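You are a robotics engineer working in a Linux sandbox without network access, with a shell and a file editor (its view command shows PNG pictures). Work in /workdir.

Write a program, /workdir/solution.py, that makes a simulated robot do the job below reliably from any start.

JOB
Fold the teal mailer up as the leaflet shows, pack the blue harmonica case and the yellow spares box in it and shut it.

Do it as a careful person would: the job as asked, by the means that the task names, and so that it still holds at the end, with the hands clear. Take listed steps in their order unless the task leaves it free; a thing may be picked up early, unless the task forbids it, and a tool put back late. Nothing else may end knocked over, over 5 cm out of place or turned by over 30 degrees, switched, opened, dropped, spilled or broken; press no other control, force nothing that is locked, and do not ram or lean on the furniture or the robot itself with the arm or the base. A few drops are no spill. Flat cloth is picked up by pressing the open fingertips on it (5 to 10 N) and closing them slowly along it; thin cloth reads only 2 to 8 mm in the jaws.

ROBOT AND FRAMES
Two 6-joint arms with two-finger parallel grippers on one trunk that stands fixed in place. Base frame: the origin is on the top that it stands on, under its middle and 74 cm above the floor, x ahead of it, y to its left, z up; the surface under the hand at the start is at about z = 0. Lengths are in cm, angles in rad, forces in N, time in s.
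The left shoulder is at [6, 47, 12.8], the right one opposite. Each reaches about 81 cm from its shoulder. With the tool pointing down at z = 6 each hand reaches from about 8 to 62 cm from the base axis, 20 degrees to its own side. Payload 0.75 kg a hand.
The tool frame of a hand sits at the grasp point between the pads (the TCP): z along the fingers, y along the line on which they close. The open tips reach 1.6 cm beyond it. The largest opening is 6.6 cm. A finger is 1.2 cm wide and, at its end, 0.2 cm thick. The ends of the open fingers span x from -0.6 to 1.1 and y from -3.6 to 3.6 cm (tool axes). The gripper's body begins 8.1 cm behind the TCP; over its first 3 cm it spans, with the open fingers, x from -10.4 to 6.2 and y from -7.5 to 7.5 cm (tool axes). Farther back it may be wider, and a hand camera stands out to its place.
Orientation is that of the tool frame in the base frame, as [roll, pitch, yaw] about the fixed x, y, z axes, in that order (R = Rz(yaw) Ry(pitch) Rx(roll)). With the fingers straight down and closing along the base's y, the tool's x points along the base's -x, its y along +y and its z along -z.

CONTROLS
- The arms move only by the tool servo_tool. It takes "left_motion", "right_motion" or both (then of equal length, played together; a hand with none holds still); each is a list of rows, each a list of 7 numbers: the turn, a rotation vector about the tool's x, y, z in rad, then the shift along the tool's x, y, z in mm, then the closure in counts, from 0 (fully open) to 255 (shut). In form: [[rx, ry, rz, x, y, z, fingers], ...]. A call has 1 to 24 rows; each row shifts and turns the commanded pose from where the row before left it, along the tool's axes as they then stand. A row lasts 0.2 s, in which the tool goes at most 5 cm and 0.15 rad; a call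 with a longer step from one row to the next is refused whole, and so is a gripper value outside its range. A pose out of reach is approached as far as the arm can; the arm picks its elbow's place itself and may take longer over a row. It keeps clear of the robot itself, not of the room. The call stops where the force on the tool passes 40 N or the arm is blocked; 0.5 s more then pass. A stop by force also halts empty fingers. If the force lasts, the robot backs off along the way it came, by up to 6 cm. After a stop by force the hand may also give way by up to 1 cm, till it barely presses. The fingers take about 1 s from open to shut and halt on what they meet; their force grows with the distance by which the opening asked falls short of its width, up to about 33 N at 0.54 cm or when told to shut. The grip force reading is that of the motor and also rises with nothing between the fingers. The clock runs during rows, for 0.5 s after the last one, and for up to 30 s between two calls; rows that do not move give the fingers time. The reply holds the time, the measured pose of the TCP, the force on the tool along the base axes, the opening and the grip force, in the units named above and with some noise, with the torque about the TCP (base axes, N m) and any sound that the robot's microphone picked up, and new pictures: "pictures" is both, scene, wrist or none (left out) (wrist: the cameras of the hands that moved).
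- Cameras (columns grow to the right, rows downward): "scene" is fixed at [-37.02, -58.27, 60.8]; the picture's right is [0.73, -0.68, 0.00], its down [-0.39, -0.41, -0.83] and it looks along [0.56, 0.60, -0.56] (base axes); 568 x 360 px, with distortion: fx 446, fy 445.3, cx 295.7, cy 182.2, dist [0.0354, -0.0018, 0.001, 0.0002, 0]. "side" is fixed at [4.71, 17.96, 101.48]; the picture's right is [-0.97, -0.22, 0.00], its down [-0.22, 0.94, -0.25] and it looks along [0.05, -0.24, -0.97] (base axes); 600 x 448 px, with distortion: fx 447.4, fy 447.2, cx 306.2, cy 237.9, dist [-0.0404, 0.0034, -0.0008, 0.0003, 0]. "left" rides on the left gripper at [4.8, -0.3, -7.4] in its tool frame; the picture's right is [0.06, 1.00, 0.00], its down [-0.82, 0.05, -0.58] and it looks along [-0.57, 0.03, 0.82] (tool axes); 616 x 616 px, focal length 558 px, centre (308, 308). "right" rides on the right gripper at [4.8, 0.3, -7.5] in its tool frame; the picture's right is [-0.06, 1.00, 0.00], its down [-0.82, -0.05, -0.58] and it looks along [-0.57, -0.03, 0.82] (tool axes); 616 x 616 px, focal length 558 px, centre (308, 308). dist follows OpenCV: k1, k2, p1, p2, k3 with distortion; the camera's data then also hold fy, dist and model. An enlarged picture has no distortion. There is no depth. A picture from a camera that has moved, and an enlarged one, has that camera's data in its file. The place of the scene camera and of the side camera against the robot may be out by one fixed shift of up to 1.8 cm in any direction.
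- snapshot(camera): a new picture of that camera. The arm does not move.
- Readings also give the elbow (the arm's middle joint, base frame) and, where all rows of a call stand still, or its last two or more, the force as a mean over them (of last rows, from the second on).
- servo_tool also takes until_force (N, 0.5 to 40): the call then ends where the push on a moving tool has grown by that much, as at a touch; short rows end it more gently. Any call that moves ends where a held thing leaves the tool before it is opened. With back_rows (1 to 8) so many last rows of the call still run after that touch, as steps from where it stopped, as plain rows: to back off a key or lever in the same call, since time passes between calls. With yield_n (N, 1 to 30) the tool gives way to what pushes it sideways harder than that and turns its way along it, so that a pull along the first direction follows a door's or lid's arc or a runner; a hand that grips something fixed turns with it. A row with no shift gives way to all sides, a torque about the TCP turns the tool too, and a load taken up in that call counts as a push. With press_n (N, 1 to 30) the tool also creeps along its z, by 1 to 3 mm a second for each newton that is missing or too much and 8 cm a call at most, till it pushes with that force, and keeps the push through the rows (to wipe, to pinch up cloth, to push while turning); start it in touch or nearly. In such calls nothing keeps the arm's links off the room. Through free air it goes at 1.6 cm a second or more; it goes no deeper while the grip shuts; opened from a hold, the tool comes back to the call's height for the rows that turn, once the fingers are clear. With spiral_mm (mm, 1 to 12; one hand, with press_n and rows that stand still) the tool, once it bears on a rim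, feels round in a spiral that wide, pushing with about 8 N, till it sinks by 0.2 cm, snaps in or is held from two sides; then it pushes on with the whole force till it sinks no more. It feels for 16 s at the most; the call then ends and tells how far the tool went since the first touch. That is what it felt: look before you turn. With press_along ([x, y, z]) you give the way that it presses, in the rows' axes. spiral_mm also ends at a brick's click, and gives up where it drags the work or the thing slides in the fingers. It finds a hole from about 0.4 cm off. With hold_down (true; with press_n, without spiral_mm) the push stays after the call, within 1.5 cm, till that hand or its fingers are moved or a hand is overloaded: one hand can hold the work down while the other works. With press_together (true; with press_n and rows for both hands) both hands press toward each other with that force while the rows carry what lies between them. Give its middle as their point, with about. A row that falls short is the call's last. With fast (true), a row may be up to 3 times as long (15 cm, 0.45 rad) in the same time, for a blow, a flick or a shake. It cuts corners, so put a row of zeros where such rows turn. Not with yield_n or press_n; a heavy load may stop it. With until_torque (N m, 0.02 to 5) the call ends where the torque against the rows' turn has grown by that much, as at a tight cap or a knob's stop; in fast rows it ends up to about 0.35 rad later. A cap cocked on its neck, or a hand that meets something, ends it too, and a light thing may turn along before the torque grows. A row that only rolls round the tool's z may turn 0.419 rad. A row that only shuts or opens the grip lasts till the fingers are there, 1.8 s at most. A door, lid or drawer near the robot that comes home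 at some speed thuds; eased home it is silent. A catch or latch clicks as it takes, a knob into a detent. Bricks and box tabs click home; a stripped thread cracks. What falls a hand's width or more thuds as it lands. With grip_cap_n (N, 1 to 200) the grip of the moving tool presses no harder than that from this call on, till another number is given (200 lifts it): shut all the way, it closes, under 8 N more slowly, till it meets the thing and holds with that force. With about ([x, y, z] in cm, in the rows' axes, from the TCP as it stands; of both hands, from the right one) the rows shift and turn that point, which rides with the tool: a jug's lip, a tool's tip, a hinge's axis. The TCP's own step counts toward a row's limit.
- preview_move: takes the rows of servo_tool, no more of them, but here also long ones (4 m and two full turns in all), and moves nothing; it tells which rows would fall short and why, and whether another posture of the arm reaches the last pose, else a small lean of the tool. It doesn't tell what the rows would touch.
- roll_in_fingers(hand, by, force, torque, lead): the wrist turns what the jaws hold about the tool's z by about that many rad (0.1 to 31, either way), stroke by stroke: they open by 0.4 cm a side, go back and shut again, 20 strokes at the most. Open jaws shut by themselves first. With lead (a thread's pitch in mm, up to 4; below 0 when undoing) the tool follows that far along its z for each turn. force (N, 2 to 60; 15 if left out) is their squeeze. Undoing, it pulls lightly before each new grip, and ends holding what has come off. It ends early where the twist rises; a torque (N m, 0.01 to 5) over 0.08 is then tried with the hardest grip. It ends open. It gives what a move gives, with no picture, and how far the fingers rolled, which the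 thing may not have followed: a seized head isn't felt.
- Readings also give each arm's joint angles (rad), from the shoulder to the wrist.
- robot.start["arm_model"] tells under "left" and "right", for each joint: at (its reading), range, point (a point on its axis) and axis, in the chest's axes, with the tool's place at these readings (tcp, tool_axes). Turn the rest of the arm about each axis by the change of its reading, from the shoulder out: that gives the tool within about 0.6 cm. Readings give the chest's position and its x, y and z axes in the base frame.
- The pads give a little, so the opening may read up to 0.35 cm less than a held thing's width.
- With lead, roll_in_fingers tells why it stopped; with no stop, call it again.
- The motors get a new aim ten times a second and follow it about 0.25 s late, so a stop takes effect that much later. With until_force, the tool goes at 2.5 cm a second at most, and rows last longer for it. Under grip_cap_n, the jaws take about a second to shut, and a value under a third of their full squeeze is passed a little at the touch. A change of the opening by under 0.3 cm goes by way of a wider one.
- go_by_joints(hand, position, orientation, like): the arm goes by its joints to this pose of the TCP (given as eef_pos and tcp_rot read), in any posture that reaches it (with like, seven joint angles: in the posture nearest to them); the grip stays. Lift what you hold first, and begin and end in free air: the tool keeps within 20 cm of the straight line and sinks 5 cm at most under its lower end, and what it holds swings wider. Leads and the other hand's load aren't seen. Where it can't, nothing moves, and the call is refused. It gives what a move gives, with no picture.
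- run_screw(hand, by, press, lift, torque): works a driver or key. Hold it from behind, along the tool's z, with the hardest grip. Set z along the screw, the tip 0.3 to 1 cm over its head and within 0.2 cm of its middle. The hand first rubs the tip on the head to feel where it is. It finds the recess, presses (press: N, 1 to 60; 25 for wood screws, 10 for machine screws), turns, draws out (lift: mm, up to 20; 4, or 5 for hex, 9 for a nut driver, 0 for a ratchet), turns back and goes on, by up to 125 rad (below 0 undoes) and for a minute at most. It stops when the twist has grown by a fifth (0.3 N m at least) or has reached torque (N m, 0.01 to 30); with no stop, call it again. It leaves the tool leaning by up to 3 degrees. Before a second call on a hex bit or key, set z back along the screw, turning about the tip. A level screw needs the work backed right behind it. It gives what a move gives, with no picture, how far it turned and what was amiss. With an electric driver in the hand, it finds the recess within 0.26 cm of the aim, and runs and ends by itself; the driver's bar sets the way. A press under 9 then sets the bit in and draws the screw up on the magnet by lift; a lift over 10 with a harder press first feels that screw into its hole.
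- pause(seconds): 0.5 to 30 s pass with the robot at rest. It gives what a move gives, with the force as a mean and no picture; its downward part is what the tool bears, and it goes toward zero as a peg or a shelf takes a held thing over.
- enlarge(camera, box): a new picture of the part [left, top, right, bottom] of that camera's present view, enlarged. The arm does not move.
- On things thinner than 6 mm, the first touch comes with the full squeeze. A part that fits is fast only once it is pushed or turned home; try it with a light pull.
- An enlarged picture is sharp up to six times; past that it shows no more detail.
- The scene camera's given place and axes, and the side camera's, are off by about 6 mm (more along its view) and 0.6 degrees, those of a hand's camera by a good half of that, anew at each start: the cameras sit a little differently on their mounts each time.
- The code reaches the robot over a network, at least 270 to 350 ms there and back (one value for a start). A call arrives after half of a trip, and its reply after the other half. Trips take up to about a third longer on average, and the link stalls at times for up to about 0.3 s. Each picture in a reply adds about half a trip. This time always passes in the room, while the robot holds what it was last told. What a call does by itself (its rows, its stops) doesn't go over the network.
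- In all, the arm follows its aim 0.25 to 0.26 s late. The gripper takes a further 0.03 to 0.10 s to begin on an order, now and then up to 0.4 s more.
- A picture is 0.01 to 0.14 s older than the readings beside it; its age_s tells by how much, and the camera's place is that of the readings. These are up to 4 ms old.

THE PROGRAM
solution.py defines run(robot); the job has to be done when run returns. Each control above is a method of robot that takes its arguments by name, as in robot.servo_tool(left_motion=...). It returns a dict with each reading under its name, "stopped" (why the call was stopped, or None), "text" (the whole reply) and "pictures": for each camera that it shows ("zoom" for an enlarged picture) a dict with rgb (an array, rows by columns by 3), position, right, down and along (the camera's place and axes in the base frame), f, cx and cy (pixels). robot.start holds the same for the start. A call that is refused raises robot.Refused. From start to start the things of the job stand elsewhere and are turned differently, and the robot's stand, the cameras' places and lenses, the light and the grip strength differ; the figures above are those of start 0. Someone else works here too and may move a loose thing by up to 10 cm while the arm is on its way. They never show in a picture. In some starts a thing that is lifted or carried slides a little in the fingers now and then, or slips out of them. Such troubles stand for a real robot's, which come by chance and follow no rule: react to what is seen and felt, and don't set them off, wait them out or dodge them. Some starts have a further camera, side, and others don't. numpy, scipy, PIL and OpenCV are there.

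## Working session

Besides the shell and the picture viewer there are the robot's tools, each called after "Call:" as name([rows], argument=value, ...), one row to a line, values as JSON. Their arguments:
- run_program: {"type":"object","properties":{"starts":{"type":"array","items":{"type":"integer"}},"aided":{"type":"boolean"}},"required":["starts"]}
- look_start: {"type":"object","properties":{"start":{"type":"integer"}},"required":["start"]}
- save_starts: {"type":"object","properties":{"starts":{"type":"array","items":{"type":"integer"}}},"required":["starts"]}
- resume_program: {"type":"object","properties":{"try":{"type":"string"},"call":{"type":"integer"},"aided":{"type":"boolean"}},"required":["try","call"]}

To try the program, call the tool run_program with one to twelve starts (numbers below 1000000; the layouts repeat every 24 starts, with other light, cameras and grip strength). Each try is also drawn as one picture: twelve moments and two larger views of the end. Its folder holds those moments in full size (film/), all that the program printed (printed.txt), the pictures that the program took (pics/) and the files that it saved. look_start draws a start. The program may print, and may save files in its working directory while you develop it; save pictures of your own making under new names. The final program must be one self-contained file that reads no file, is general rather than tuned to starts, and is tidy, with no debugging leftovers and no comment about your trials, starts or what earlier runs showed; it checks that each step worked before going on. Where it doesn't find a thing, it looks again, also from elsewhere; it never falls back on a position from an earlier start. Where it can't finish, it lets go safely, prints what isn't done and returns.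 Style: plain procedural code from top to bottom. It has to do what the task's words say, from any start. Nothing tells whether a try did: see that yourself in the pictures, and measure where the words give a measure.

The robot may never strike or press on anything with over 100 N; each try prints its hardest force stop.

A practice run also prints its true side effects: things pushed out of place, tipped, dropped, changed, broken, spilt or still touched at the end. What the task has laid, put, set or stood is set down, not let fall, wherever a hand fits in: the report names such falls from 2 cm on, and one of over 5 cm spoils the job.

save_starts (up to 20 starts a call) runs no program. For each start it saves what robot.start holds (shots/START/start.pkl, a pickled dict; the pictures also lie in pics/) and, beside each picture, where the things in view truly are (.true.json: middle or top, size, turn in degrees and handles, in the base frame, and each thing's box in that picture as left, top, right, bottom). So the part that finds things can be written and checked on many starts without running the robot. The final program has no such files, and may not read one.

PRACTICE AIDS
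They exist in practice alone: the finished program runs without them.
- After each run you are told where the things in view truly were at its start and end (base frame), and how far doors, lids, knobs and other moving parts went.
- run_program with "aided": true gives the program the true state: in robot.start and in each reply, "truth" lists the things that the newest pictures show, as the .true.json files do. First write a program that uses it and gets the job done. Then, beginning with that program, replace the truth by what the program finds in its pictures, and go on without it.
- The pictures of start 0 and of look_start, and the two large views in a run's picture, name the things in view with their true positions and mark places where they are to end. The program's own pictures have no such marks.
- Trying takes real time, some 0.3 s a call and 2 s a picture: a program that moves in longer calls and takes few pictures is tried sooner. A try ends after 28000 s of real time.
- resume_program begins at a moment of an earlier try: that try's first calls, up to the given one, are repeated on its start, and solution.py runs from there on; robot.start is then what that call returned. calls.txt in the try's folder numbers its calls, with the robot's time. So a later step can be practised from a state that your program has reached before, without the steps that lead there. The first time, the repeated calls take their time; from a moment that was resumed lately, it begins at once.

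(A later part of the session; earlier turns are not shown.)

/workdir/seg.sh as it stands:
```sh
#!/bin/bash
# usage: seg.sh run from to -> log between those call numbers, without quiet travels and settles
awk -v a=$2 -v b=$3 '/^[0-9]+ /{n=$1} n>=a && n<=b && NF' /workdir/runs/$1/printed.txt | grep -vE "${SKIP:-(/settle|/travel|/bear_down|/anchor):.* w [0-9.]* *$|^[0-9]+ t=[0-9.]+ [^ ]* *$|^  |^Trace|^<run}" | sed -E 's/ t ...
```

```bash
cd /workdir && cat dev/harness.py; cat dry.py; cat pic.py mont.py; ls runs | tail -12
```

```text
# ---- development harness
import pickle, copy, sys, traceback, time
np.set_printoptions(precision=2, suppress=True, linewidth=200)
TRUTH={}; LOG=[]; DEV={}
TN={'back wall':'back','front wall':'front','lid':'lid','tuck flap':'tuck'}
for s_ in HANDS:
    for a_,b_ in (('back ear',)*2,('front ear',)*2,('lid wing','wing'),('outer wall','outer'),('wall top','top'),('inner wall','inner')): TN[f'{s_} {a_}']=f'{s_} {b_}'
SHORT=lambda n:''.join(w[0] for w in n.split()).upper()
f1=lambda v,d=1:' '.join(f'{x:.{d}f}' for x in v)
def true_state():
    k={n:TRUTH['teal mailer '+a]['now'] for a,n in TN.items() if 'teal mailer '+a in TRUTH}
    if 'teal mailer' in TRUTH: t=TRUTH['teal mailer']; k['place']=vec(*t['centre'][:2],t['yaw']+90.); k['tilt']=(t['tilt'] or 0,t['centre'][2])
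    for n in GOODS:
        if n in TRUTH: k[n]=vec(*TRUTH[n]['centre'],TRUTH[n]['yaw'],TRUTH[n]['tilt'] or 0)
    return k
def where():
    st=[fr for fr in traceback.extract_stack() if fr.name not in ('play','move','<listcomp>','<dictcomp>','<lambda>','call','where','run','main','<module>','look','wrapped') and fr.filename==where.__code__.co_filename]
    return '/'.join(fr.name for fr in st[-2:])+f':{st[-1].lineno}' if st else ''
def slim(v):
    v={k:x for k,x in v.items() if k not in ('teal','bare','votes','cuts')}
    v['rgb']=cv2.imencode('.jpg',v['rgb'],[cv2.IMWRITE_JPEG_QUALITY,95,cv2.IMWRITE_JPEG_SAMPLING_FACTOR,cv2.IMWRITE_JPEG_SAMPLING_FACTOR_444])[1]; return v
class Logged:
    def __init__(s,robot,n=0): s.r=robot; s.start=robot.start; s.Refused=robot.Refused; s.n=n
    def __getattr__(s,name):
        f=getattr(s.r,name)
        def call(**kw):
            DEV['tag']=tag=where(); s.n+=1
            peek=PEEK and name=='servo_tool' and 'find_mailer' not in tag and 'park' not in tag and 'settle' not in tag and 'bear' not in tag and not DEV.get('dry')
            try: r=f(**kw,**({'pictures':'scene'} if peek else {}))
            except s.Refused as e: print(s.n,tag,'REFUSED',e); raise
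            if r.get('pictures') and not peek:
                TRUTH.update({t['name']:t for t in r.get('truth',[])}); return r
            TRUTH.clear(); news=''
            if peek:
                TRUTH.update({t['name']:t for t in r.pop('truth',[])}); r['pictures']={}; old=DEV.setdefault('true',{})
                for k,v in true_state().items():
                    lim={'place':(.3,.3,1.5),'tilt':(1.5,.25)}.get(k,(.3,.3,.3,4,4) if k in GOODS else 3.5)
                    if k in old and np.any(np.abs(np.subtract(v,old[k]))>lim): news+=f" {SHORT(k) if k in PANELS else k[:5]}:{f1(np.atleast_1d(v),0 if k in PANELS else 1)}"; old[k]=v
                    old.setdefault(k,v)
            LAST.update(r)
            LOG.append(dict(n=s.n,tag=tag,r=r,known=dict(KNOWN),arm=copy.deepcopy(ARM),kw=kw))
            line=f"{s.n} t={r.get('clock')} {tag}"; B,c=box_frame(KNOWN.get('place',(0,0,0)))
            for h in HANDS:
                if h+'_motion' in kw or kw.get('hand')==h:
                    p,R=hand_pose(h); e=B.T@(p-ARM[h]['aim'][0]); p=B.T@(p+0.3*R[:,0]-c)
                    line+=f" | {h[0]} {f1(p,1)} e {f1(e*10,0)} F {f1(r[h+'_ft_force'],0)} w {r[h+'_width']:.2f}"
            line+=(' >>'+news if news else '')+' '+' '.join(l for l in r['text'].split('\n') if not l.startswith(('left_','right_','chest','clock','stops so far','left joints','right joints')))
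            if not DEV.get('quiet'): print(line.replace(' (the readings are from after the stop); the commanded pose is now the measured one','').replace('the force on the tool passed its limit at','force'))
            return r
        return call
def watch(name,report):
    f=globals()[name]
    def wrapped(*a):
        before=dict(KNOWN); out=f(*a); T=true_state(); tag=where()
        LOG.append(dict(fit=name,tag=tag,before=before,after=dict(KNOWN),truth=T,out=out,aims={h:ARM[h]['aim'] for h in HANDS},args=[[slim(v) for v in x] if isinstance(x,list) and isinstance(x[0],dict) else x for x in a]))
        print(f'SEE{len(LOG)-1}',tag,report(a,out,T,before)); return out
    globals()[name]=wrapped
def card_report(a,out,T,before):
    s=('' if out else 'BAD ')+f"[{f1(KNOWN['place'])}] d {f1(KNOWN['place']-before['place'])}"+(f" err {f1(KNOWN['place']-T['place'])}" if 'place' in T else '')+f" fit {f1(DEV['fit'],0)}"
    if 'tilt' in T and (T['tilt'][0] or T['tilt'][1]>0.25): s+=f" TILT{T['tilt']}"
    for n in PANELS:
        if len(a)>1 and n in a[1] or n in T and abs(T[n]-KNOWN[n])>6 and not n.endswith(('top','inner')): s+=f" {SHORT(n)}={KNOWN[n]:.0f}/{T.get(n,np.nan):.0f}"
    if len(a)==1: s+=''.join(f"\n  CAL {h} {KNOWN[h+' arm']*np.repeat((57.3,1),(6,3))} {KNOWN[h+' camera']*np.repeat((1,57.3),3)}" for h in HANDS)
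    return s
def goods_report(a,out,T,before):
    t=T.get(a[0]); s=f"{a[0][:6]} [{f1(out[0])}] area {out[1]:.0f}"
    if t is not None:
        s+=f" err {f1(out[0][:2]-t[:2])} {(out[0][2]-t[3]+90)%180-90:.0f} z {t[2]} tilt {t[4]}"
        if 'place' in T: B,o=box_frame(T['place']); s+=f" inbox {f1((t[:3]-o)@B)}"
    return s
def _fit_edges(*a,f=fit_edges): DEV['fit']=f(*a); return DEV['fit']
fit_edges=_fit_edges
watch('fit_card',card_report); watch('calibrate',card_report); watch('fit_goods',goods_report)
def run(robot):
    robot=Logged(robot); first=0
    if RESUME:
        e=[e for e in pickle.load(open(f'/workdir/runs/{RESUME[0]}/log.pkl','rb')) if e.get('mark')==RESUME[1]][-1]
        for k,v in e['state'].items(): globals()[k].update(v)
        LAST.update(robot.start); robot.n=e['n']; LOG.append(e); first=[f.__name__ for _,f in STEPS].index(RESUME[1])+1
    else:
        wake(robot)
        if NOSIDE: CAMERAS.pop('side',None)
    try:
        for _,f in STEPS[first:]:
            f(robot)
            LOG.append(dict(mark=f.__name__,n=robot.n,state=copy.deepcopy({k:globals()[k] for k in ('ARM','KNOWN','CAMERAS')})))
            print(f'=== mark {f.__name__} at call {robot.n}')
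            if f.__name__==UNTIL: break
    except Exception as e: print('FAILED',e); traceback.print_exc(file=sys.stdout)
    finally:
        if not DEV.get('dry'): pickle.dump(LOG,open('log.pkl','wb')); print('\n'*3000)
"""dry run of solution.py with an ideal robot: reach and clearances for each call"""
import sys,pickle,json,glob,numpy as np
from scipy.spatial import cKDTree
G={}; exec(open('/workdir/solution.py').read(),G); globals().update({k:v for k,v in G.items() if not k.startswith('__')})
def grid(x,y,s,d=1.1):
    ax=[np.linspace(a,b,max(2,int((b-a)/d)+1)) for a,b in (x,y,s)]
    P=np.stack(np.meshgrid(*ax,indexing='ij'),-1); m=np.ones(P.shape[:3],bool); m[1:-1,1:-1,1:-1]=False
    return P[m]*[1,1,-1]
PARTS={'rail':grid((-2.3,2.3),(-7.5,7.5),(9.2,11.3)),'cam':grid((4.1,6.2),(-1.5,1.5),(8.7,10.5)),'block':np.vstack([grid((-11.7,-6.5),(-2.2,2.2),(11.2,15.3)),grid((-6.5,-2),(-2.2,2.2),(11.5,13))]),'body':grid((-4,2.5),(-3.5,3.5),(11.3,23),1.6)}
def cloud(h,q,w):
    tip,R,pts,_=forward(h,q)
    out={k:tip+v@R.T for k,v in PARTS.items()}
    F=[]
    for s in (3,4,5,6,7,8):
        x0,x1=np.interp(s,[0,6.7,9],[-.2,-2.6,-2.3]),np.interp(s,[0,6.7,9],[.85,2.8,2.3]); y=np.interp(s,[0,4,5.5,7],[.15,1.85,2.4,2.6])
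        F+=[[x,g*(w/2+yy),-s] for g in (1,-1) for x in (x0,0,x1) for yy in (0.1*s,y)]
    out['finger']=tip+np.array(F)@R.T
    d=unit(pts[3]-pts[2]); a=unit(np.cross(d,[0.01,0,1])); b=np.cross(d,a)
    out['fore']=np.array([pts[2]+d*t+3.3*(a*np.cos(k)+b*np.sin(k)) for t in np.arange(0,31,2.) for k in np.arange(0,6.2,.785)])
    return out
def panel_gap(P):
    B,o=box_frame(); P=(P-o)@B; best=(9,'')
    for n,(R,t) in panel_frames(BOX['folds']).items():
        L=(P-t)@R; poly=np.array(PANELS[n][3],np.float32); lo,hi=poly.min(0)-2,poly.max(0)+2
        for p in L[(np.abs(L[:,2])<2)&(L[:,:2]>lo).all(1)&(L[:,:2]<hi).all(1)]:
            d=np.hypot(max(0,-cv2.pointPolygonTest(poly,(float(p[0]),float(p[1])),True)),p[2])
            best=min(best,(d,n))
    return best
class Dry:
    class Refused(Exception): pass
    def __init__(s,n):
        s.start=pickle.load(open(f'/workdir/shots/{n}/start.pkl','rb')); s.t=0
        s.start['truth']=[t for f in glob.glob(f'/workdir/shots/{n}/pics/*.true.json') for t in (lambda d:d if isinstance(d,list) else d.get('things',d.get('truth')))(json.load(open(f)))]
    def reply(s):
        r=dict(clock=round(s.t,1),stopped=None,text='',pictures={})
        for h in HANDS:
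            q=ARM[h]['q']; p,R=forward(h,q)[:2]
            r.update({h+'_eef_pos':p-TIP*R[:,2],h+'_tcp_rot':Rotation.from_matrix(R).as_euler('xyz'),h+'_joint angles':np.insert(q,2,0),h+'_ft_force':[0,0,24*np.any(ARM[h]['aim'][3])],h+'_width':ARM[h]['aim'][2] or (3.9 if 'pry' in DEV['tag'] or 'goods' in DEV['tag'] else 0.84),h+'_grip_force':0})
        return r
    def servo_tool(s,**kw):
        n=max(len(v) for v in ROWS.values()); s.t+=0.2*len(kw.get('left_motion') or kw['right_motion'])+0.9; W={}; keep=BOX['folds']
        def low(k,v,lim,what=''):
            if v<lim and (k not in W or v<W[k][0]): W[k]=(v,f'{what}@{i+1}/{n}')
        for i in range(n):
            C={}
            for h in HANDS:
                if ROWS[h]: BOX['folds']=dict(BOX['folds'],**FF.get(tuple(np.round(ROWS[h][i][1][0],4)),{}))
            for h in HANDS:
                q,aim,dq=ROWS[h][i] if ROWS[h] else (ARM[h]['q'],ARM[h]['aim'],0)
                C[h]=cloud(h,q,aim[2])
                if not ROWS[h]: continue
                m=np.minimum(q-LOW,HIGH-q); low(h[0]+' limit',m.min(),0.1,f'q{m.argmin()+1}'); low(h[0]+' q5',abs(q[4]),0.25); low(h[0]+' -jump',-dq,-0.4)
                low(h[0]+' -reach',-np.linalg.norm(forward(h,q)[0]-aim[0]),-0.01)
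                low(h[0]+' -elbow',-q[2],-2.55)
                for k,P in C[h].items():
                    if k!='finger': low(h[0]+' table',P[:,2].min(),1.2,k)
                    low(h[0]+' mast',(np.hypot(P[:,0]+0.27*np.maximum(P[:,2]-8,0),P[:,1])-np.where(P[:,2]<9,5,2.2)).min(),3,k)
                    if k!='fore': low(h[0]+' base',(np.hypot(P[:,0]-6,np.abs(P[:,1])-47)-np.where(P[:,2]<3,10.5,7)).min(),3,k)
                    Q=P[(P[:,2]<28)&(P[:,1]<18)&(P[:,1]>-44)]
                    if len(Q): low(h[0]+' leaflet',(40+0.55*Q[:,2]-Q[:,0]).min(),1.5,k)
                    Q=P[(P[:,1]>11)&(P[:,0]<30)]
                    if len(Q) and k!='finger': low(h[0]+' goods',Q[:,2].min()-3.2,1.2,k)
                    d,nm=panel_gap(P)
                    if k!='finger': low(h[0]+' card',d,0.9,k+'-'+nm)
            T=cKDTree(np.vstack(list(C['right'].values())))
            for k,P in C['left'].items(): low('arms',T.query(P)[0].min(),3,k)
        print(f"t={s.t:.0f} {DEV['tag']} "+' '.join(f"{h[0]}q{np.degrees(ARM[h]['q']).round().astype(int)}".replace('  ',' ').replace('  ',' ') for h in HANDS if ROWS[h] and VERB),'; '.join(f'{k} {v:.2f} {w}' for k,(v,w) in W.items())) if W or VERB else 0
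        for h in HANDS: ROWS[h].clear()
        return s.reply()
    def go_by_joints(s,**kw):
        ROWS[kw['hand']].clear(); return s.reply()
    def __getattr__(s,name): return lambda **kw:s.reply()
ROWS={h:[] for h in HANDS}; VERB='-v' in sys.argv
def nr(h,aim,f=G['command_for']):
    q0=ARM[h]['q']; r=f(h,aim); ROWS[h].append((ARM[h]['q'],aim,np.abs(ARM[h]['q']-q0).max())); return r
G['command_for']=nr; G['RESUME']=None; DEV.update(dry=True,quiet=True)
BOX={'folds':{}}; FF={}; V=vec; RECENT=[{}]
def _pf(folds,f=G['panel_frames']):
    if folds and 'place' not in folds: RECENT[0]=folds
    return f(folds)
def _aim(*a,f=G['aim_at'],**k):
    r=f(*a,**k)
    if RECENT[0] and 'push' in sys._getframe(1).f_code.co_name+'push'*(sys._getframe(1).f_code.co_name=='<lambda>'): RECENT[0]={n:max(x,KNOWN[n]) for n,x in RECENT[0].items()}
    FF[tuple(np.round(r[0],4))]=RECENT[0]; RECENT[0]={}; return r
def _look(robot,*f): BOX['folds']={}; LAST['views']=[]; return True
def _blank(views): t=TR['teal mailer']; KNOWN['place']=vec(*t['centre'][:2],t['yaw']+90); return True
def _goods(name,views,guesses): return guesses[0],50
def _search(robot,name):
    travel(robot,'left',aim_camera('left',vec(9,22,0),lean(10,105,0),33)); return vec(*TR[name]['centre'][:2],TR[name]['yaw'])
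TR={}
G.update(panel_frames=_pf,aim_at=_aim,look=_look,search_blank=_blank,calibrate=lambda v:print('views',len(v)) or True,take_view=lambda *a:0,fit_goods=_goods,search_goods=_search)
def dry_run(n,only=None):
    d=Dry(n); TR.update({t['name']:t for t in d.start['truth']}); G['UNTIL']=only; run(d)
wake(Dry(0))
def clear(h,a,fingers=False):
    q=inverse(h,*a[:2]); C=cloud(h,q,a[2]); P=np.vstack([v for k,v in C.items() if k!='finger']); T=np.vstack([v for k,v in C.items() if k not in('finger','fore')])
    Q=P[(P[:,1]>11)&(P[:,0]<30)]; L=P[(P[:,2]<28)&(P[:,1]<18)&(P[:,1]>-44)]
    return dict(table=P[:,2].min(),goods=Q[:,2].min()-3.2 if len(Q) else 9,mast=(np.hypot(P[:,0]+0.27*np.maximum(P[:,2]-8,0),P[:,1])-np.where(P[:,2]<9,5,2.2)).min()-1.5,
      base=(np.hypot(T[:,0]-6,np.abs(T[:,1])-47)-np.where(T[:,2]<3,10.5,7)).min()-1.5,leaf=(40+0.55*L[:,2]-L[:,0]).min() if len(L) else 9,card=panel_gap(T)[0],
      q5=(abs(q[4])-0.1)*10,lim=np.minimum(q-LOW,HIGH-q).min()*10,elbow=(2.8-q[2])*10,reach=9-100*np.linalg.norm(forward(h,q)[0]-a[0]))
def worst(*ds): return min((round(float(v),1),k) for d in ds for k,v in d.items())

def clear_at(h,a):
    keep=BOX['folds']; BOX['folds']=FF.get(tuple(np.round(a[0],4)),keep); d=clear(h,a); BOX['folds']=keep; return d
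def show(h,aims,other=None):
    for a in aims:
        d=clear_at(h,a)
        if other is not None: d['arms']=apart(h,a,other)
        print('  ',np.degrees(inverse(h,*a[:2])).round().astype(int),*[f'{k} {v:.1f}' for k,v in d.items() if v<2.5])
def apart(h,a,b):
    return cKDTree(np.vstack(list(cloud(h,inverse(h,*a[:2]),a[2]).values()))).query(np.vstack(list(cloud(OTHER[h],inverse(OTHER[h],*b[:2]),b[2]).values())))[0].min()
def _sdf():
    out={}
    for n,p in PANELS.items():
        poly=np.array(p[3]); lo=poly.min(0)-4; sz=((poly.max(0)+4-lo)*10).astype(int)
        m=np.ones(sz[::-1],np.uint8); cv2.fillPoly(m,[np.round((poly-lo)*10).astype(np.int32)],0); out[n]=(lo,cv2.distanceTransform(m,cv2.DIST_L2,5)/10)
    return out
SDF=_sdf(); _PF={}
def panel_gap(P):
    B,o=box_frame(); P=(P-o)@B; best=(4,''); key=tuple(float(BOX['folds'].get(n,KNOWN[n])) for n in PANELS)
    if key not in _PF: _PF[key]=panel_frames(BOX['folds'])
    for n,(R,t) in _PF[key].items():
        L=(P-t)@R; L=L[np.abs(L[:,2])<4]
        if not len(L): continue
        lo,D=SDF[n]; ij=np.clip(((L[:,:2]-lo)*10).astype(int),0,np.array(D.shape[::-1])-1)
        best=min(best,(float(np.hypot(D[ij[:,1],ij[:,0]],L[:,2]).min()),n))
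    return best
def search(h,stages,azs,els,rolls,step=(31,16,31),cap=2.2):
    """stages: functions R -> clearance dict(s). Best bottleneck path over a grid of leans."""
    import itertools
    C=np.array(list(itertools.product(azs,els,rolls))); S=[]; Q=[]
    for f in stages:
        r=[f(lean(*c)) for c in C]; S.append([worst(*x[0]) for x in r]); Q.append(np.array([inverse(h,*x[1][:2]) for x in r]))
    sc=np.array([[min(v,cap) for v,_ in s] for s in S]); cost=np.exp(-2*sc)*300
    D=np.abs(C[:,None]-C[None]); ok=(D<=step).all(2); tot=cost[0]; back=[]
    for k in range(1,len(stages)):
        dq=np.abs(Q[k-1][:,None]-Q[k][None]).max(2)
        M=tot[:,None]+np.where(ok&(dq<1.6),D.sum(2)/60,1e9); back.append(M.argmin(0)); tot=M.min(0)+cost[k]
    i=[int(tot.argmin())]
    for b in back[::-1]: i.insert(0,int(b[i[0]]))
    return [(tuple(int(x) for x in C[j]),S[k][j]) for k,j in enumerate(i)]
def best_hold(h,spots,work,w=0,z=0.35,n=5,azs=None,els=(50,60,70,80,90),rolls=range(-180,180,30)):
    T=cKDTree(np.vstack([hand_points(OTHER[h],inverse(OTHER[h],*a[:2]),a[2]) for a in work])); out=[]; keep=ARM[OTHER[h]].copy()
    ARM[OTHER[h]].update(q=np.array([-1.5,0,1,0,1,0]),aim=(0,0,0))
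    C=[(uv,az,el,r) for uv in spots for az in (azs or SIDE[h]*np.arange(60,181,20)) for el in els for r in rolls]
    A=[aim_at(V(*uv,z),lean(az,el,r),w) for uv,az,el,r in C]; cl=clearances(h,A)
    for c,a,x in zip(C,A,cl):
        if x<-0.3: continue
        d=clear(h,a); d['arms']=T.query(hand_points(h,inverse(h,*a[:2]),w))[0].min()-1
        P=hand_points(h,inverse(h,*a[:2]),w)[:48]; d['fing']=gaps_to_card(P[P[:,2]>z+2.5]).min()+0.7
        out.append((worst(d),c[0],int(c[1]),c[2],c[3]))
    print(*sorted(out)[::-1][:n],sep='\n'); ARM[OTHER[h]].update(keep)

def finger_cloud(a,s0=2.5):
    F=[]
    for s in np.arange(s0,9,0.8):
        x0,x1=np.interp(s,[0,6.7,9],[-.2,-2.6,-2.3]),np.interp(s,[0,6.7,9],[.85,2.8,2.3]); y=np.interp(s,[0,4,5.5,7],[.15,1.85,2.4,2.6])
        F+=[[x*(1 if yy==0 else 0.6),g*(a[2]/2+yy),-s] for g in (1,-1) for x in (x0,0,x1) for yy in (0,y)]
    return a[0]+np.array(F)@a[1].T
def full(h,a,folds,other=None,fing=0.9):
    keep=BOX['folds']; BOX['folds']=folds; d=clear(h,a)
    if fing is not None: d['fing']=panel_gap(finger_cloud(a))[0]+fing
    BOX['folds']=keep
    if other is not None: d['arms']=other.query(hand_points(h,inverse(h,*a[:2]),a[2])[::2],distance_upper_bound=8)[0].min()-1.5
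    return d
def tree(h,a): return cKDTree(hand_points(h,inverse(h,*a[:2]),a[2]))
def tune(h,make,x0,places,other=None,iters=300,sig=12,seed=0,fing=0.9,wj=1.0):
    """make(x) -> list of (aim, folds); other() -> aim of the other hand."""
    rng=np.random.default_rng(seed); T={}
    def cost(x,show=False):
        c=0
        for i,p in enumerate(places):
            KNOWN['place']=V(*p)
            if i not in T: T[i]=tree(OTHER[h],other()) if other else None
            A=make(x); Q=np.array([inverse(h,*a[:2]) for a,_ in A]); c+=wj*(np.abs(np.diff(Q,axis=0)).max(1)**2).sum()*len(A)/10 if len(A)>1 else 0
            D=[full(h,a,f,T[i],fing) for a,f in A]
            c+=np.mean([sum(30*np.exp(-2*max(v,-2))-min(v+2,0)*3000 for v in d.values()) for d in D])
            if show: print('  ',p,' '.join('%.1f%s'%worst(d) for d in D))
        if show: print('   q',*[np.degrees(q).round().astype(int) for q in Q[[0,len(Q)//2,-1]]])
        return c
    x=np.array(x0,float); c=cost(x)
    for k in range(iters):
        y=x+rng.normal(size=x.shape)*sig*(1-0.75*k/iters)*(rng.random(x.shape)<max(0.25,2/x.size))
        if x.ndim==2 and k%3==0: y=x+rng.normal(size=x.shape[1])*sig*(1-0.75*k/iters)*np.exp(-(np.arange(len(x))-rng.integers(len(x)))**2/2.)[:,None]
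        d=cost(y)
        if d<c: x,c=y,d
    x=(np.round(x/5)*5 if cost(np.round(x/5)*5)<1.15*c else np.round(x)).astype(int); print(round(c,1),x.tolist()); cost(x,True); return x

if __name__=='__main__': dry_run(int(sys.argv[1]),(sys.argv[2:] or [0])[0])
import sys,os,re,glob
sys.path.insert(0,'/workdir'); from mont import mont
# usage: pic.py cols width run:call[,call] ...
fs=[]
for a in sys.argv[3:]:
    run,ns=a.split(':'); d=f'/workdir/runs/{run}'; pics=sorted(f for f in glob.glob(d+'/pics/*.png') if not os.path.basename(f).startswith('000'))
    calls=[l for l in open(d+'/calls.txt') if re.match(r'\s*\d+',l)]
    k=0; idx={}
    import pickle
    tags={e['n']:e for e in pickle.load(open(d+'/log.pkl','rb')) if 'r' in e}
    for l in calls:
        n=int(re.match(r'\s*(\d+)',l)[1])
        if n<min(tags): continue
        t=tags.get(n,{}).get('tag','')
        if 'snapshot' in l or 'enlarge' in l or 'servo_tool' in l and not any(w in t for w in ('find_mailer','park','settle','bear')): idx[n]=k; k+=1
    fs+=[pics[idx[int(n)]+len(pics)-k] for n in ns.split(',')]
mont('/workdir/v/a.png',int(sys.argv[1]),int(sys.argv[2]),fs)
import sys
from PIL import Image, ImageDraw
def mont(files,out,cols=3,w=600):
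    ims=[Image.open(f).convert('RGB') if isinstance(f,str) else Image.fromarray(f) for f in files]
    ims=[im.resize((w,int(im.size[1]*w/im.size[0])),Image.LANCZOS) for im in ims]
    h=max(im.size[1] for im in ims); rows=(len(ims)+cols-1)//cols
    M=Image.new('RGB',(w*cols,h*rows))
    for i,im in enumerate(ims):
        if isinstance(files[i],str): ImageDraw.Draw(im).text((3,3),files[i].split('/')[-1][:-4],fill=(255,0,255))
        M.paste(im,((i%cols)*w,(i//cols)*h))
    M.save(out)
if __name__=='__main__':
    mont(sys.argv[4:],sys.argv[1],int(sys.argv[2]),int(sys.argv[3]))
043_start9
044_start9
045_start2
045_start22
045_start6
045_start9
046_start13
046_start19
046_start2
046_start22
046_start6
046_start9
```

```bash
cd /workdir && ./seg.sh 046_start9 337 600
```

```text
SEE246 approach:701 [24.9 -3.5 -0.3] d 0.1 0.0 0.2 err -0.4 0.0 -0.3 fit 260 356
345 approach:703 | r -5.0 -10.0 9.5 e -2 0 0 F -3 -12 0 w 3.19 
346 hold_side_wall:1191 | r -2.7 -9.9 4.2 e 2 1 2 F 0 1 10 w 3.19 >> place:25.2 -3.5 0.0 
349 hold_side_wall:1193 | r -3.0 -10.0 3.8 e -1 0 -2 F 3 -1 8 w 0.87 >> F:83 RT:81 blue :23.7 -3.5 1.7 89.0 0.0 
350 slide:801 | r -3.1 -9.6 3.8 e 0 -1 -2 F -1 -14 3 w 0.87 >> place:24.8 -3.1 -1.0 yello:28.0 -2.5 1.2 -91.0 0.0 blue :23.6 -3.1 1.7 89.0 0.0 
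SEE253 slide:803 [24.4 -3.1 -1.1] d -0.1 -0.1 -1.1 err -0.4 0.0 -0.1 fit 295 424 L=1/-0
356 crease:1218 | l 7.5 7.0 21.0 e -0 2 -4 F -8 10 2 w 4.96 
358 crease:1220 | l 7.6 6.7 21.5 e 1 -1 1 F 1 -0 -1 w 0.20 
359 crease:1222 | l 4.2 6.7 17.8 e -1 -1 0 F 0 -0 8 w 0.20 >> T:104 LW:-8 
360 crease:1222 | l 4.2 6.7 17.8 e -1 -1 0 F -0 -1 8 w 0.20 
361 crease:1223 | l 4.9 6.7 20.2 e 0 -1 0 F -2 0 -3 w 0.20 >> T:59 LW:-1 
362 crease:1226 | l 4.9 11.8 20.2 e 1 -0 0 F 10 -8 -5 w 2.49 
SEE262 crease:1227 [24.5 -2.9 -1.8] d 0.1 0.2 -0.7 err -0.4 -0.0 -0.8 fit 238 359 L=2/-1 T=59/58
369 crease:1218 | l 6.9 13.9 13.1 e -0 1 -2 F 3 -1 7 w 5.01 
370 crease:1220 | l 6.8 13.9 13.0 e -1 1 -3 F -2 4 6 w 0.22 
371 crease:1222 | l 2.1 7.8 13.1 e -3 -1 -5 F -5 18 -3 w 0.20 >> L:4 LW:107 
372 crease:1222 | l 2.1 7.8 13.1 e -3 -2 -5 F -4 17 -2 w 0.20 
373 crease:1223 | l 3.1 11.6 13.5 e 1 -0 -0 F 5 -13 1 w 0.22 >> LW:59 
374 crease:1226 | l 0.9 13.1 17.9 e 1 -1 1 F 1 0 -9 w 2.52 
SEE271 crease:1227 [24.5 -2.8 -1.8] d 0.0 0.1 0.0 err -0.4 0.1 0.2 fit 186 285 L=2/nan LW=57/59
SEE273 approach:701 [24.5 -2.8 -1.7] d -0.0 0.0 0.1 err -0.4 0.1 0.3 fit 162 266
384 approach:703 | l -4.9 10.0 9.1 e -1 -0 -4 F 0 7 -1 w 3.22 
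387 hold_side_wall:1191 | l -2.8 10.0 4.1 e 0 -0 1 F 0 -4 6 w 3.22 
388 hold_side_wall:1193 | l -2.7 10.0 3.9 e 1 -0 -1 F 0 -1 8 w 0.87 
389 release_side_wall:1199 | r -4.6 -10.1 9.5 e -1 2 -2 F 1 0 -9 w 3.25 
390 travel:466 | r 7.5 -16.3 16.9 e 1 -0 -1 F 0 0 7 w 4.96 >> L:-1 
391 crease:1218 | r 7.1 -13.7 13.3 e 0 1 -0 F 1 -1 6 w 4.96 
392 crease:1220 | r 6.9 -13.6 13.0 e -1 2 -2 F -6 -5 2 w 0.22 
393 crease:1222 | r 2.3 -7.9 13.3 e -3 -0 -4 F -3 -16 -5 w 0.22 >> L:5 RW:106 place:25.0 -2.8 -1.0 blue :23.7 -2.8 1.8 88.0 0.0 
394 crease:1222 | r 2.3 -7.9 13.3 e -3 0 -4 F -3 -14 -4 w 0.22 
395 crease:1223 | r 3.1 -11.6 13.5 e -0 1 -1 F 6 14 -1 w 0.20 >> RW:58 
396 crease:1226 | r 1.0 -13.0 17.9 e -1 2 0 F 1 2 -9 w 2.49 
SEE287 crease:1227 [24.4 -2.9 -2.4] d -0.1 -0.0 -0.8 err -0.4 0.0 -0.4 fit 173 280 L=2/nan RW=58/58
401 release_side_wall:1199 | l -5.0 9.9 9.6 e -1 -1 -0 F 0 2 -8 w 3.25 
=== mark crease_lid_flaps at call 401
402 travel:466 | l 3.8 15.3 19.6 e -25 28 8 F 4 -1 6 w 6.47 >> L:-1 
SEE293 approach:701 [24.4 -2.9 -2.3] d 0.1 0.0 0.1 err -0.4 0.0 -0.3 fit 286 432
409 approach:703 | l 5.9 12.3 19.1 e -0 1 0 F 6 -2 -2 w 6.47 | r 6.0 -12.2 18.9 e 1 1 -1 F -9 -5 -1 w 6.50 
410 lead_wings_in:1263 | l 5.8 7.8 18.0 e 2 1 -3 F -11 11 0 w 6.47 | r 5.8 -7.9 18.1 e 2 -2 -1 F -9 -11 2 w 6.52 >> LW:102 RW:100 
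411 lead_wings_in:1264 | l -1.4 7.7 13.8 e 12 -1 26 F 9 -8 -2 w 4.68 | r -1.5 -7.7 13.9 e 12 1 27 F 10 7 -1 w 4.65 >> L:29 T:88 
412 lead_wings_in:1264 | l -2.5 7.6 11.2 e 1 -3 0 F 1 1 6 w 4.40 | r -2.7 -7.8 11.4 e -1 1 1 F -1 -0 5 w 4.37 >> L:45 T:99 LW:106 place:25.3 -2.9 -3.0 yello:28.4 -2.4 1.2 -94.0 0.0 blue :24.0 -2.9 1.7
413 lead_wings_in:1265 | l -1.8 9.0 14.0 e 1 -2 -1 F 1 -3 6 w 5.91 | r -1.8 -9.2 14.1 e 0 0 -0 F -2 1 6 w 5.91 >> L:30 T:72 LW:87 RW:88 
414 lead_wings_in:1266 | l -1.3 12.6 16.7 e 1 -2 3 F 7 -11 -3 w 5.91 | r -1.4 -12.9 16.5 e -0 -1 1 F 10 10 -4 w 5.88 >> T:58 
SEE300 lead_wings_in:1268 BAD [25.0 -2.9 -2.5] d 0.6 -0.0 -0.2 err -0.4 0.0 -0.5 fit 166 291 L=33/nan T=52/58 LW=94/85 RW=90/85
=== mark lead_wings_in at call 418
419 travel:466 | r 8.4 0.0 5.7 e -1 0 -3 F 2 1 6 w 0.00 >> B:91 L:22 
SEE304 approach:701 [24.3 -2.9 -2.5] d -0.6 -0.1 -0.0 err -1.1 -0.0 -0.5 fit 110 179 B=83/91 L=30/22 LW=94/85
425 approach:703 | l -3.6 0.0 20.1 e 1 0 -2 F 0 12 -6 w 5.01 | r 8.4 -0.1 5.4 e -1 -1 -6 F 14 12 -3 w 0.00 
427 shut_lid:1287 | r 6.5 0.1 5.9 e 2 1 -1 F 15 10 -3 w 0.00 >> place:25.0 -3.0 -4.0 blue :23.7 -3.0 1.7 86.0 0.0 
428 shut_lid:1289 | l -4.6 -1.2 10.9 e -20 -12 15 F -16 0 17 w 4.96 >> L:71 T:24 place:25.5 -4.0 -2.0 tilt:8.0 0.9 yello:28.8 -3.5 1.5 -93.0 8.0 blue :24.4 -4.0 2.6 88.0 8.0 
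429 shut_lid:1289 | l -4.8 -1.3 10.3 e -22 -13 9 F -15 -4 16 w 4.93 
430 shut_lid:1291 | l -6.8 -0.5 6.4 e -8 -5 -2 F -4 -3 16 w 5.94 >> L:92 T:-38 place:26.1 -3.6 -3.0 tilt:0.0 0.2 yello:29.2 -3.1 1.2 -94.0 0.0 blue :24.7 -3.5 1.7 87.0 0.0 
431 shut_lid:1292 | l -7.5 2.1 11.7 e -0 -1 -3 F 3 -13 -2 w 5.96 | r 8.6 -3.1 10.4 e 1 0 -2 F -0 1 -9 w 0.00 >> L:69 T:-5 place:25.6 -3.3 -7.0 yello:28.7 -3.1 1.2 -98.0 0.0 blue :24.2 -3.2 1.7 82.0 0.
SEE314 shut_lid:1296 [25.1 -3.2 -8.2] d 0.8 -0.2 -5.7 err -0.6 0.1 -0.2 fit 324 520 L=67/63 T=-3/-5 LW=104/89 RW=96/nan
FAILED the lid does not stay shut
```

```bash
cd /workdir && sed -n 130,226p old/v1/dev/e15.py
```

```text
    move(robot,{h:[W(60,18),W(50,20),W(45,22)]+[W(45,22,2.5)]*3+[W(45,22,2.5,out=4)]},speed=6); BOX['folds'].update({h+' outer':38,h+' top':20,h+' inner':0}); see(robot)
def right_raise(robot):
    lift_side(robot,'right')
def roll_aim2(h,o,b,off=0.25):
    s=SIDE[h]; top=min(0.6*b,80); fo=F(**{h+' outer':o,h+' top':top,h+' inner':b-top})
    l=np.interp(b,[30,100,170],[4.6,5.2,6.0]); p=on_panel(h+' inner',fo,V(-1.3,s*(18.3+l),-off))
    R=lean(s*90,np.interp(o+b,[50,185,235],[62,62,90]),-s*90)
    return at(aim_at(p,R,OPEN if b<90 else min(OPEN,10.6-s*p[1]),finger=-np.sign(R[1,1]*s)),fo)
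def roll(robot,h):
    s=SIDE[h]; A=lambda *a,**k:roll_aim2(h,*a,**k)
    travel(robot,h,A(30,20,off=1))
    move(robot,{h:[A(o,20) for o in range(40,91,10)]},speed=6); zoom(robot)
    move(robot,{h:[A(90,b) for b in range(30,101,10)]},speed=5); zoom(robot)
    move(robot,{h:[A(90,b) for b in range(110,151,10)]},speed=3); zoom(robot)
    move(robot,{h:[A(90,b) for b in range(155,176,5)]},speed=2); zoom(robot)
    C=lambda el,z:aim_at(V(-1.3,s*10.05,z),lean(s*90,el,-s*90))
    move(robot,{h:[C(90,1.3)]*3},speed=2); zoom(robot)
    move(robot,{h:[C(97,0.9),C(90,0.9)]},speed=2); zoom(robot)
    move(robot,{h:[shifted(h,V(0,0,0),5)]*3}); BOX['folds'].update({h+' outer':90,h+' top':90,h+' inner':90}); see(robot); move(robot,{h:[shifted(h,V(0,0,0),5)]*3}); move(robot,{h:[C(90,1.3)]*3}); move(robot,{h:[shifted(h,V(0,0,0),5)]*3})
def right_roll(robot):
    slide(robot,'left',(26,-3,-10)); see(robot); roll(robot,'right')

def pack_one(robot,name,size,u,tilt):
    t=TRUTH[name]; c=V(*t['centre'][:2],0); deep=min(1.5,size[2]-0.6); z=0.4+size[2]-deep
    R=min((lean(t['yaw']+k,90,0) for k in (0,180)),key=lambda R:abs(inverse('left',c,R)[5]))
    G=lambda z,w:(c+V(0,0,z)-0.3*R[:,0],R,w,np.zeros(3))
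    travel(robot,'left',G(6,OPEN)); move(robot,{'left':[G(z+1,6),G(z,6)]},speed=6); settle(robot,'left',within=0.2)
    move(robot,{'left':[G(z,0)]*4}); dz=hand_pose('left')[0][2]-0.4
    move(robot,{'left':[G(13,0)]},speed=12)
    P=lambda u,z,k,w=0:aim_at(V(u,0,z),turn_y(-np.radians(k))@lean(90,90,0),w)
    z=CARD+dz*cosd(tilt)+size[1]/2*sind(tilt)
    move(robot,{'left':[aim_at(V(-4,8,13),lean(90,90,0)),P(-2.5,11,0)]},by_joints=True)
    move(robot,{'left':[P(-2.2+0.14*tilt,7,tilt),P(u-0.4,z+1.5,tilt)]},speed=6); settle(robot,'left'); zoom(robot)
    move(robot,{'left':[P(u,z,tilt)]},speed=3); settle(robot,'left',within=0.3)
    move(robot,{'left':[P(u-0.01*tilt,z,tilt,size[1]+0.6)]*4}); zoom(robot)
    move(robot,{'left':[P(-2.2+0.14*tilt,7,tilt,size[1]+0.6),P(-2.5,10,0,size[1]+0.6)]},speed=8); see(robot); print(TRUTH[name])
def pack(robot):
    move(robot,{'right':[aim_at(V(-2,-10,9.5),lean(-90,90,90),5)]}); travel(robot,'right',aim_at(V(-3,-24,10),lean(-90,90,90),5))
    move(robot,{'left':[shifted('left',V(0,0,0),4)]*3+[aim_at(V(-2,10,10),lean(90,90,-90),4)]}); see(robot)
    pack_one(robot,'yellow spares box',(16.8,3.8,1.8),3.2,20); pack_one(robot,'blue harmonica case',(17,4,2.8),-1,0)
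def corner_grip(h,z=3,w=0): s=SIDE[h]; return aim_at(V(-2.5-0.36*(z-3),s*10,z),turn_y(-np.radians(20))@lean(s*90,90,-s*90),w)
def hold_wall(robot,h):
    travel(robot,h,corner_grip(h,9.5,3.2)); settle(robot,h,within=0.3); move(robot,{h:[corner_grip(h,4,3.2)]},speed=8); settle(robot,h,within=0.2)
    move(robot,{h:[corner_grip(h,4,0)]*4}); see(robot)
def tuck_aim(t,w=0,out=0,lid=0):
    f=F(tuck=t,lid=lid); R=panel_frames(f)['tuck'][0]@lean(90,0,TROLL)
    return at(aim_at(on_panel('tuck',f,V(TUCK_U+3,6.8+out,0)),R,w),f)
TROLL=-90
def fold_tuck(robot):
    T=tuck_aim
    travel(robot,'left',T(0,5,4.5)); hold_wall(robot,'right'); BOX['place']=V(24.5,-3,0); move(robot,{'right':[corner_grip('right',4)],'left':[T(0,5,4.5)]},speed=5); see(robot); move(robot,{'left':[T(0,5)]},speed=8); settle(robot,'left',within=0.3); move(robot,{'left':[T(0)]*5}); zoom(robot)
    move(robot,{'left':[T(t) for t in range(6,61,6)]}); zoom(robot)
    move(robot,{'left':[T(t) for t in range(66,109,6)]}); zoom(robot)
    move(robot,{'left':[T(t) for t in range(102,57,-6)]+[T(56,2.5)]*3+[T(56,2.5,5)]}); BOX['folds']['tuck']=55; see(robot)

def wing_aim(h,e,w=0,out=0):
    s=SIDE[h]; f=F(**{h+' wing':e}); R=panel_frames(f)[h+' wing'][0]@lean(s*np.interp(e,[50,105],[34,42]),0,s*90)
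    return at(aim_at(on_panel(h+' wing',f,V(LID_U+5.9,s*(LID_V+4.6),0))-out*R[:,2],R,w),f)
def fold_wing(robot,h):
    W=lambda *a:wing_aim(h,*a)
    travel(robot,h,W(0,5,4.5)); move(robot,{h:[W(0,5)]},speed=8); settle(robot,h,within=0.3); move(robot,{h:[W(0)]*5}); zoom(robot)
    move(robot,{h:[W(e) for e in range(5,106,5)]}); zoom(robot)
    move(robot,{h:[W(e) for e in range(102,59,-6)]+[W(60,2.5)]*3+[W(60,2.5,5)]}); BOX['folds'][h+' wing']=60; see(robot)
def let_wall(robot,h): move(robot,{h:[corner_grip(h,4,3.2)]*3+[corner_grip(h,9.5,3.2)]})
def wings(robot):
    fold_wing(robot,'left'); hold_wall(robot,'left'); let_wall(robot,'right'); fold_wing(robot,'right')
def straddle(h,lid,e,out=0,up=0):
    s=SIDE[h]; f=F(**{'lid':lid,'left wing':e,'right wing':e,'tuck':55+0.5*lid})
    a=on_panel(h+' wing',f,V(LID_U+7.6,s*(LID_V+3.0),-0.2)); b=on_panel('tuck',f,V(TUCK_U+2.5,s*6.3,-0.2-up))
    b[1]=a[1]-s*2.3
    y=unit(b-a); g=V(0,s,lid/130); z=-unit(g-y*(y@g)); x=np.cross(y,z); k=np.sign(x[0])*SFLIP
    return at(aim_at(a-out*z,np.c_[k*x,k*y,z],min(OPEN,np.linalg.norm(b-a)-0.2),finger=-k),f)
SFLIP=-1
def sync(robot,h):
    print(robot.preview_move(**{h+'_motion':[[0,0,0,0,0,0,100]]})['text'])
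    ARM[h].update(sag=np.zeros(6),trim=np.zeros(6)); tip,R=ARM[h]['sent']=command_for(h,ARM[h]['aim'])
    r=robot.go_by_joints(hand=h,position=[float(x) for x in tip-TIP*R[:,2]],orientation=[float(x) for x in Rotation.from_matrix(R).as_euler('xyz')]); LAST.update(r)
    print('SYNC',r['clock'],[l for l in r['text'].split('\n') if not l.startswith(('left','right','chest'))],1000*(read_joints(h)-inverse(h,tip,R)))
def wings_in(robot):
    let_wall(robot,'left'); sync(robot,'left'); sync(robot,'right'); L=BOX['folds'].get('lid',0)
    for h in HANDS: travel(robot,h,straddle(h,L,55,2.5,1.5))
    settle(robot,*HANDS,within=0.3); zoom(robot)
    for way in ([(L,e,0,1.5) for e in (55,70,85,100)],[(l,102) for l in range(int(L),27,4)],[(l,102) for l in range(30,43,4)],[(l,98) for l in range(46,59,4)]):
        move(robot,{h:[straddle(h,*a) for a in way] for h in HANDS},speed=3); zoom(robot)
    move(robot,{h:[straddle(h,56,72),straddle(h,45,72,0,1.5),straddle(h,40,72,4,1.5)] for h in HANDS},speed=5); BOX['folds'].update({'lid':40,'left wing':88,'right wing':88}); see(robot)

def tuck_in(robot):
    K=lambda u,z:aim_at(V(u,0,z),lean(-55,50,0))
    travel(robot,'right',K(8.5,6)); settle(robot,'right',within=0.3); move(robot,{'right':[K(6.3,6)]},speed=3); see(robot)
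    def Q(psi,r,slope=38,w=5,finger=-1,f=0):
        y=V(cosd(slope),0,sind(slope)); z=-(V(-sind(slope),0,cosd(slope))*cosd(22)+V(0,sind(22),0)); x=np.cross(y,z); k=np.sign(x[1])
        return at(aim_at(V(HALF_U-r*sind(psi),0,7.45+r*cosd(psi)),np.c_[k*x,k*y,z],w,V(0,0,-f),finger=k*finger),F(back=90,lid=max(34,psi-22) if finger<0 else psi,tuck=np.interp(r,[10,14],[110,55])))
    travel(robot,'left',Q(49,16)); settle(robot,'left',within=0.3)
    for way in ([(49,13.8),(60,10)],[(a,10) for a in (65,70,75)],[(80,10),(84,10.1),(88,10.3)],[(68,8,30,5.3,1),(72,8.3,15,6,1)],[(a,8.7,15,6,1) for a in (78,84,90)],[(90,8.7,15,6,1,10)]*10):
        move(robot,{'left':[Q(*a) for a in way]},speed=3); zoom(robot)
    move(robot,{'left':[Q(55,12,15,6,1)],'right':[K(8.5,14)]},speed=6); see(robot); robot.pause(seconds=20); see(robot)
STEPS=[setup,back_up,carry,front_lift,front_up,left_ears,raise_side,nudge,roll1,roll2,to_left,right_ears,right_raise,right_roll,pack,fold_tuck,wings,wings_in,tuck_in]
```

```bash
cd /workdir && sed -i "s#^mont('/workdir/v/a.png'.*#mont(fs,'/workdir/v/a.png',int(sys.argv[1]),int(sys.argv[2]))#" pic.py; grep -v '^$' runs/044_start9/printed.txt | cut -c1-260 | tail -50; echo; ./seg.sh 046_start2 397 600
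```

```text
331 t=646.6 tuck_in/travel:415 | r 8.4 -0.3 5.3 e -1 -3 -7 F 3 1 6 w 0.00 
332 t=647.8 tuck_in/settle:301 | r 8.4 -0.0 5.5 e -1 -0 -5 F -2 -1 -8 w 0.00 
333 t=649.1 tuck_in/settle:301 | r 8.4 0.0 5.6 e -1 0 -4 F -1 1 -8 w 0.00 
334 t=650.4 tuck_in/settle:301 | r 8.5 0.1 6.1 e 0 1 1 F 1 2 -9 w 0.00 
335 t=652.0 tuck_in:744 | r 6.3 -0.2 5.8 e -0 -2 -2 F 14 14 -3 w 0.00 
336 t=None see/zoom:465 side box[25.5, -3.2, 0.2] yaw2 BW=90 FW=84 LBE=90 LIW=96 LLW=88 LOW=90 LWT=84 L=34 RIW=98 RLW=88 ROW=90 RWT=81
337 t=659.1 tuck_in/travel:415 | l -4.5 0.1 18.8 e -1 1 -8 F 1 -4 7 w 4.98 
338 t=660.3 tuck_in/settle:301 | l -4.4 0.0 18.9 e -1 0 -7 F 0 3 -8 w 4.98 
339 t=661.7 tuck_in/settle:301 | l -4.5 -0.1 19.5 e -1 -1 -1 F -1 1 -8 w 4.98 
340 t=665.0 tuck_in:750 | l -1.4 -0.2 14.0 e -5 -2 -1 F -2 -4 8 w 4.98 
341 t=None tuck_in/zoom:465 side box[25.5, -3.2, 0.2] yaw2 BW=90 FW=84 LBE=90 LIW=96 LLW=88 LWT=84 L=37 RIW=98 RLW=88 ROW=90 RWT=81 TF=113
342 t=667.6 tuck_in:750 | l -2.2 -0.1 11.5 e -3 -1 -1 F -2 -4 9 w 4.98 
343 t=None tuck_in/zoom:465 side box[25.5, -3.2, 0.2] yaw2 BW=90 FW=84 LBE=90 LIW=96 LLW=88 LWT=84 L=49 RIW=98 RLW=88 ROW=90 RWT=81 TF=114
344 t=670.6 tuck_in:750 | l -2.7 -0.1 9.4 e -1 -1 -0 F -1 -4 9 w 4.93 
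345 t=None tuck_in/zoom:465 side box[25.6, -3.2, 0.2] yaw2 BW=91 FW=84 LBE=90 LFE=90 LLW=89 LWT=84 L=65 RFE=90 RIW=98 RLW=89 RWT=81 TF=115
346 t=673.3 tuck_in:750 | l -4.8 0.1 9.4 e 4 1 2 F 1 3 -5 w 6.05 
347 t=None tuck_in/zoom:465 side box[25.4, -3.2, 0.2] yaw2 BW=91 FW=84 LBE=90 LFE=90 LLW=89 LWT=84 L=71 RIW=98 RLW=89 ROW=90 RWT=81 TF=101
348 t=676.0 tuck_in:750 | l -5.5 -0.2 7.4 e 6 -2 8 F 2 -2 16 w 6.05 
349 t=None tuck_in/zoom:465 side box[25.4, -3.4, 0.2] yaw2 BW=91 FW=84 LBE=90 LFE=90 LLW=89 LWT=84 L=85 RFE=90 RIW=98 RLW=89 RWT=81 TF=93
350 t=679.3 tuck_in:750 | l -5.5 -0.1 7.2 e 5 -1 5 F 2 -0 21 w 6.13 
351 t=None tuck_in/zoom:465 side box[25.4, -3.4, 0.2] yaw2 BW=91 FW=84 LBE=90 LFE=90 LIW=96 LLW=89 LWT=84 L=87 RFE=90 RLW=89 RWT=81 TF=92
352 t=682.1 tuck_in:751 | l -7.3 0.1 13.0 e -2 1 -6 F 0 1 -9 w 5.99 | r 8.5 -0.2 13.6 e 0 -2 -4 F 0 1 -8 w 0.00 
353 t=None see/zoom:465 side box[24.8, -3.0, 0.2] yaw1 BW=91 FW=84 LFE=90 LIW=96 LLW=89 LWT=84 L=87 RFE=90 RIW=98 RLW=89 RWT=81 TF=92
354 t=703.5 tuck_in:751
355 t=None see/zoom:465 side box[24.8, -3.0, 0.2] yaw1 BW=91 FW=84 LFE=90 LIW=96 LLW=89 LWT=84 L=87 RFE=90 RIW=98 RLW=89 RWT=81 TF=92
=== mark tuck_in at call 355

397 release_side_wall:1199 | l -4.9 10.1 9.1 e 1 2 -6 F 1 0 -8 w 3.25 >> yello:27.7 -3.0 1.2 88.0 0.0 
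=== mark crease_lid_flaps at call 397
398 travel:466 | l -2.3 17.3 16.4 e -79 48 -25 F 1 -1 5 w 6.54 >> L:0 
SEE291 approach:701 [24.1 -3.0 -0.4] d -0.1 -0.1 0.3 err -0.2 -0.1 -0.4 fit 232 376 T=60/54
405 approach:703 | l 5.3 12.4 18.8 e 0 1 -2 F 12 -7 -3 w 6.54 | r 5.2 -12.3 18.9 e -1 -0 -1 F 13 3 -2 w 6.48 
406 lead_wings_in:1263 | l 4.9 7.8 18.0 e 0 1 -2 F -9 12 0 w 6.54 | r 5.1 -7.9 17.9 e 2 -1 -2 F -8 -11 0 w 6.51 >> LW:101 RW:102 
407 lead_wings_in:1264 | l -2.0 7.9 13.4 e 9 1 24 F 7 -8 -3 w 4.53 | r -2.1 -7.6 13.4 e 9 2 23 F 10 7 -0 w 4.62 >> L:29 T:95 
408 lead_wings_in:1264 | l -3.0 7.8 11.1 e -1 0 1 F 0 2 5 w 4.40 | r -3.0 -7.6 11.0 e -1 3 -0 F 0 -2 5 w 4.34 >> L:43 T:102 
409 lead_wings_in:1265 | l -2.4 9.1 13.8 e -2 -1 -0 F -2 -1 6 w 5.83 | r -2.1 -9.0 13.8 e 0 1 -0 F -3 0 6 w 5.86 >> L:28 T:77 LW:87 RW:87 
410 lead_wings_in:1266 | l -1.9 12.9 16.4 e -2 0 2 F 7 -12 -3 w 5.95 | r -1.7 -12.7 16.2 e 0 1 0 F 8 10 -4 w 5.95 >> T:59 
SEE298 lead_wings_in:1268 BAD [24.4 -2.9 0.1] d 0.3 0.1 0.5 err -0.2 -0.1 0.1 fit 167 316 L=30/nan T=51/59 LW=94/84 RW=103/84
=== mark lead_wings_in at call 414
415 travel:466 | r 8.3 -0.2 5.6 e -2 -2 -4 F 2 1 4 w 0.00 >> L:21 
SEE302 approach:701 BAD [24.4 -3.1 0.9] d 0.0 -0.2 0.8 err -0.2 -0.3 0.9 fit 112 205 B=85/91 L=30/21 T=51/59 LW=94/84 RW=103/84
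421 approach:703 | l -3.7 0.1 20.0 e -0 1 -4 F 1 14 -4 w 5.05 | r 8.4 0.1 5.6 e -1 1 -4 F -12 -11 0 w 0.00 
424 shut_lid:1287 | r 6.5 0.2 5.6 e 2 2 -4 F 14 12 -3 w 0.00 
425 shut_lid:1289 | l -4.9 -1.1 10.8 e -23 -11 14 F -16 -2 16 w 4.99 >> L:71 T:24 place:25.3 -3.7 1.0 tilt:7.0 0.8 yello:28.7 -3.7 1.5 90.0 7.0 blue :23.9 -3.2 2.6 -89.0 7.0 
426 shut_lid:1289 | l -5.1 -1.1 10.2 e -25 -11 8 F -15 -3 15 w 4.99 >> T:21 
427 shut_lid:1291 | l -7.1 -0.4 6.6 e -11 -4 -0 F -5 -3 17 w 6.04 >> L:91 T:-34 place:25.9 -3.4 -1.0 tilt:0.0 0.2 yello:29.3 -3.4 1.3 88.0 0.0 blue :24.3 -2.7 1.7 -91.0 0.0 
428 shut_lid:1292 | l -7.6 2.2 11.4 e -1 -0 -6 F 3 -14 -3 w 6.04 | r 8.7 -3.0 10.3 e 2 2 -3 F 0 -0 -7 w 0.00 >> L:70 T:-5 place:25.6 -2.9 -6.0 yello:28.9 -3.4 1.2 83.0 0.0 blue :24.0 -2.2 1.7 -96.0 0.
SEE313 shut_lid:1296 BAD [25.3 -2.9 -6.1] d 0.9 0.2 -7.0 err -0.3 0.0 -0.1 fit 310 536 L=67/62 T=-5/-5 LW=96/89 RW=96/nan
FAILED the lid does not stay shut
```

```bash
cd /workdir && sed -i "s#^mont('/workdir/v/a.png'.*#mont(fs,'/workdir/v/a.png',int(sys.argv[1]),int(sys.argv[2]))#" pic.py; python3 pic.py 3 568 046_start9:411,412,414,425,428,430; ls runs/046_start9/pics | tail -5; ls runs/046_start9 runs/046_start9/film
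```

```text
444_right.png
445_left.json
445_left.png
446_zoom.json
446_zoom.png
runs/046_start9:
calls.txt
film
film.png
log.pkl
pics
printed.txt
solution.py

runs/046_start9/film:
00_0s.png
01_560s.png
02_651s.png
03_730s.png
04_760s.png
05_795s.png
06_814s.png
07_827s.png
08_846s.png
09_872s.png
10_892s.png
11_908s.png
```

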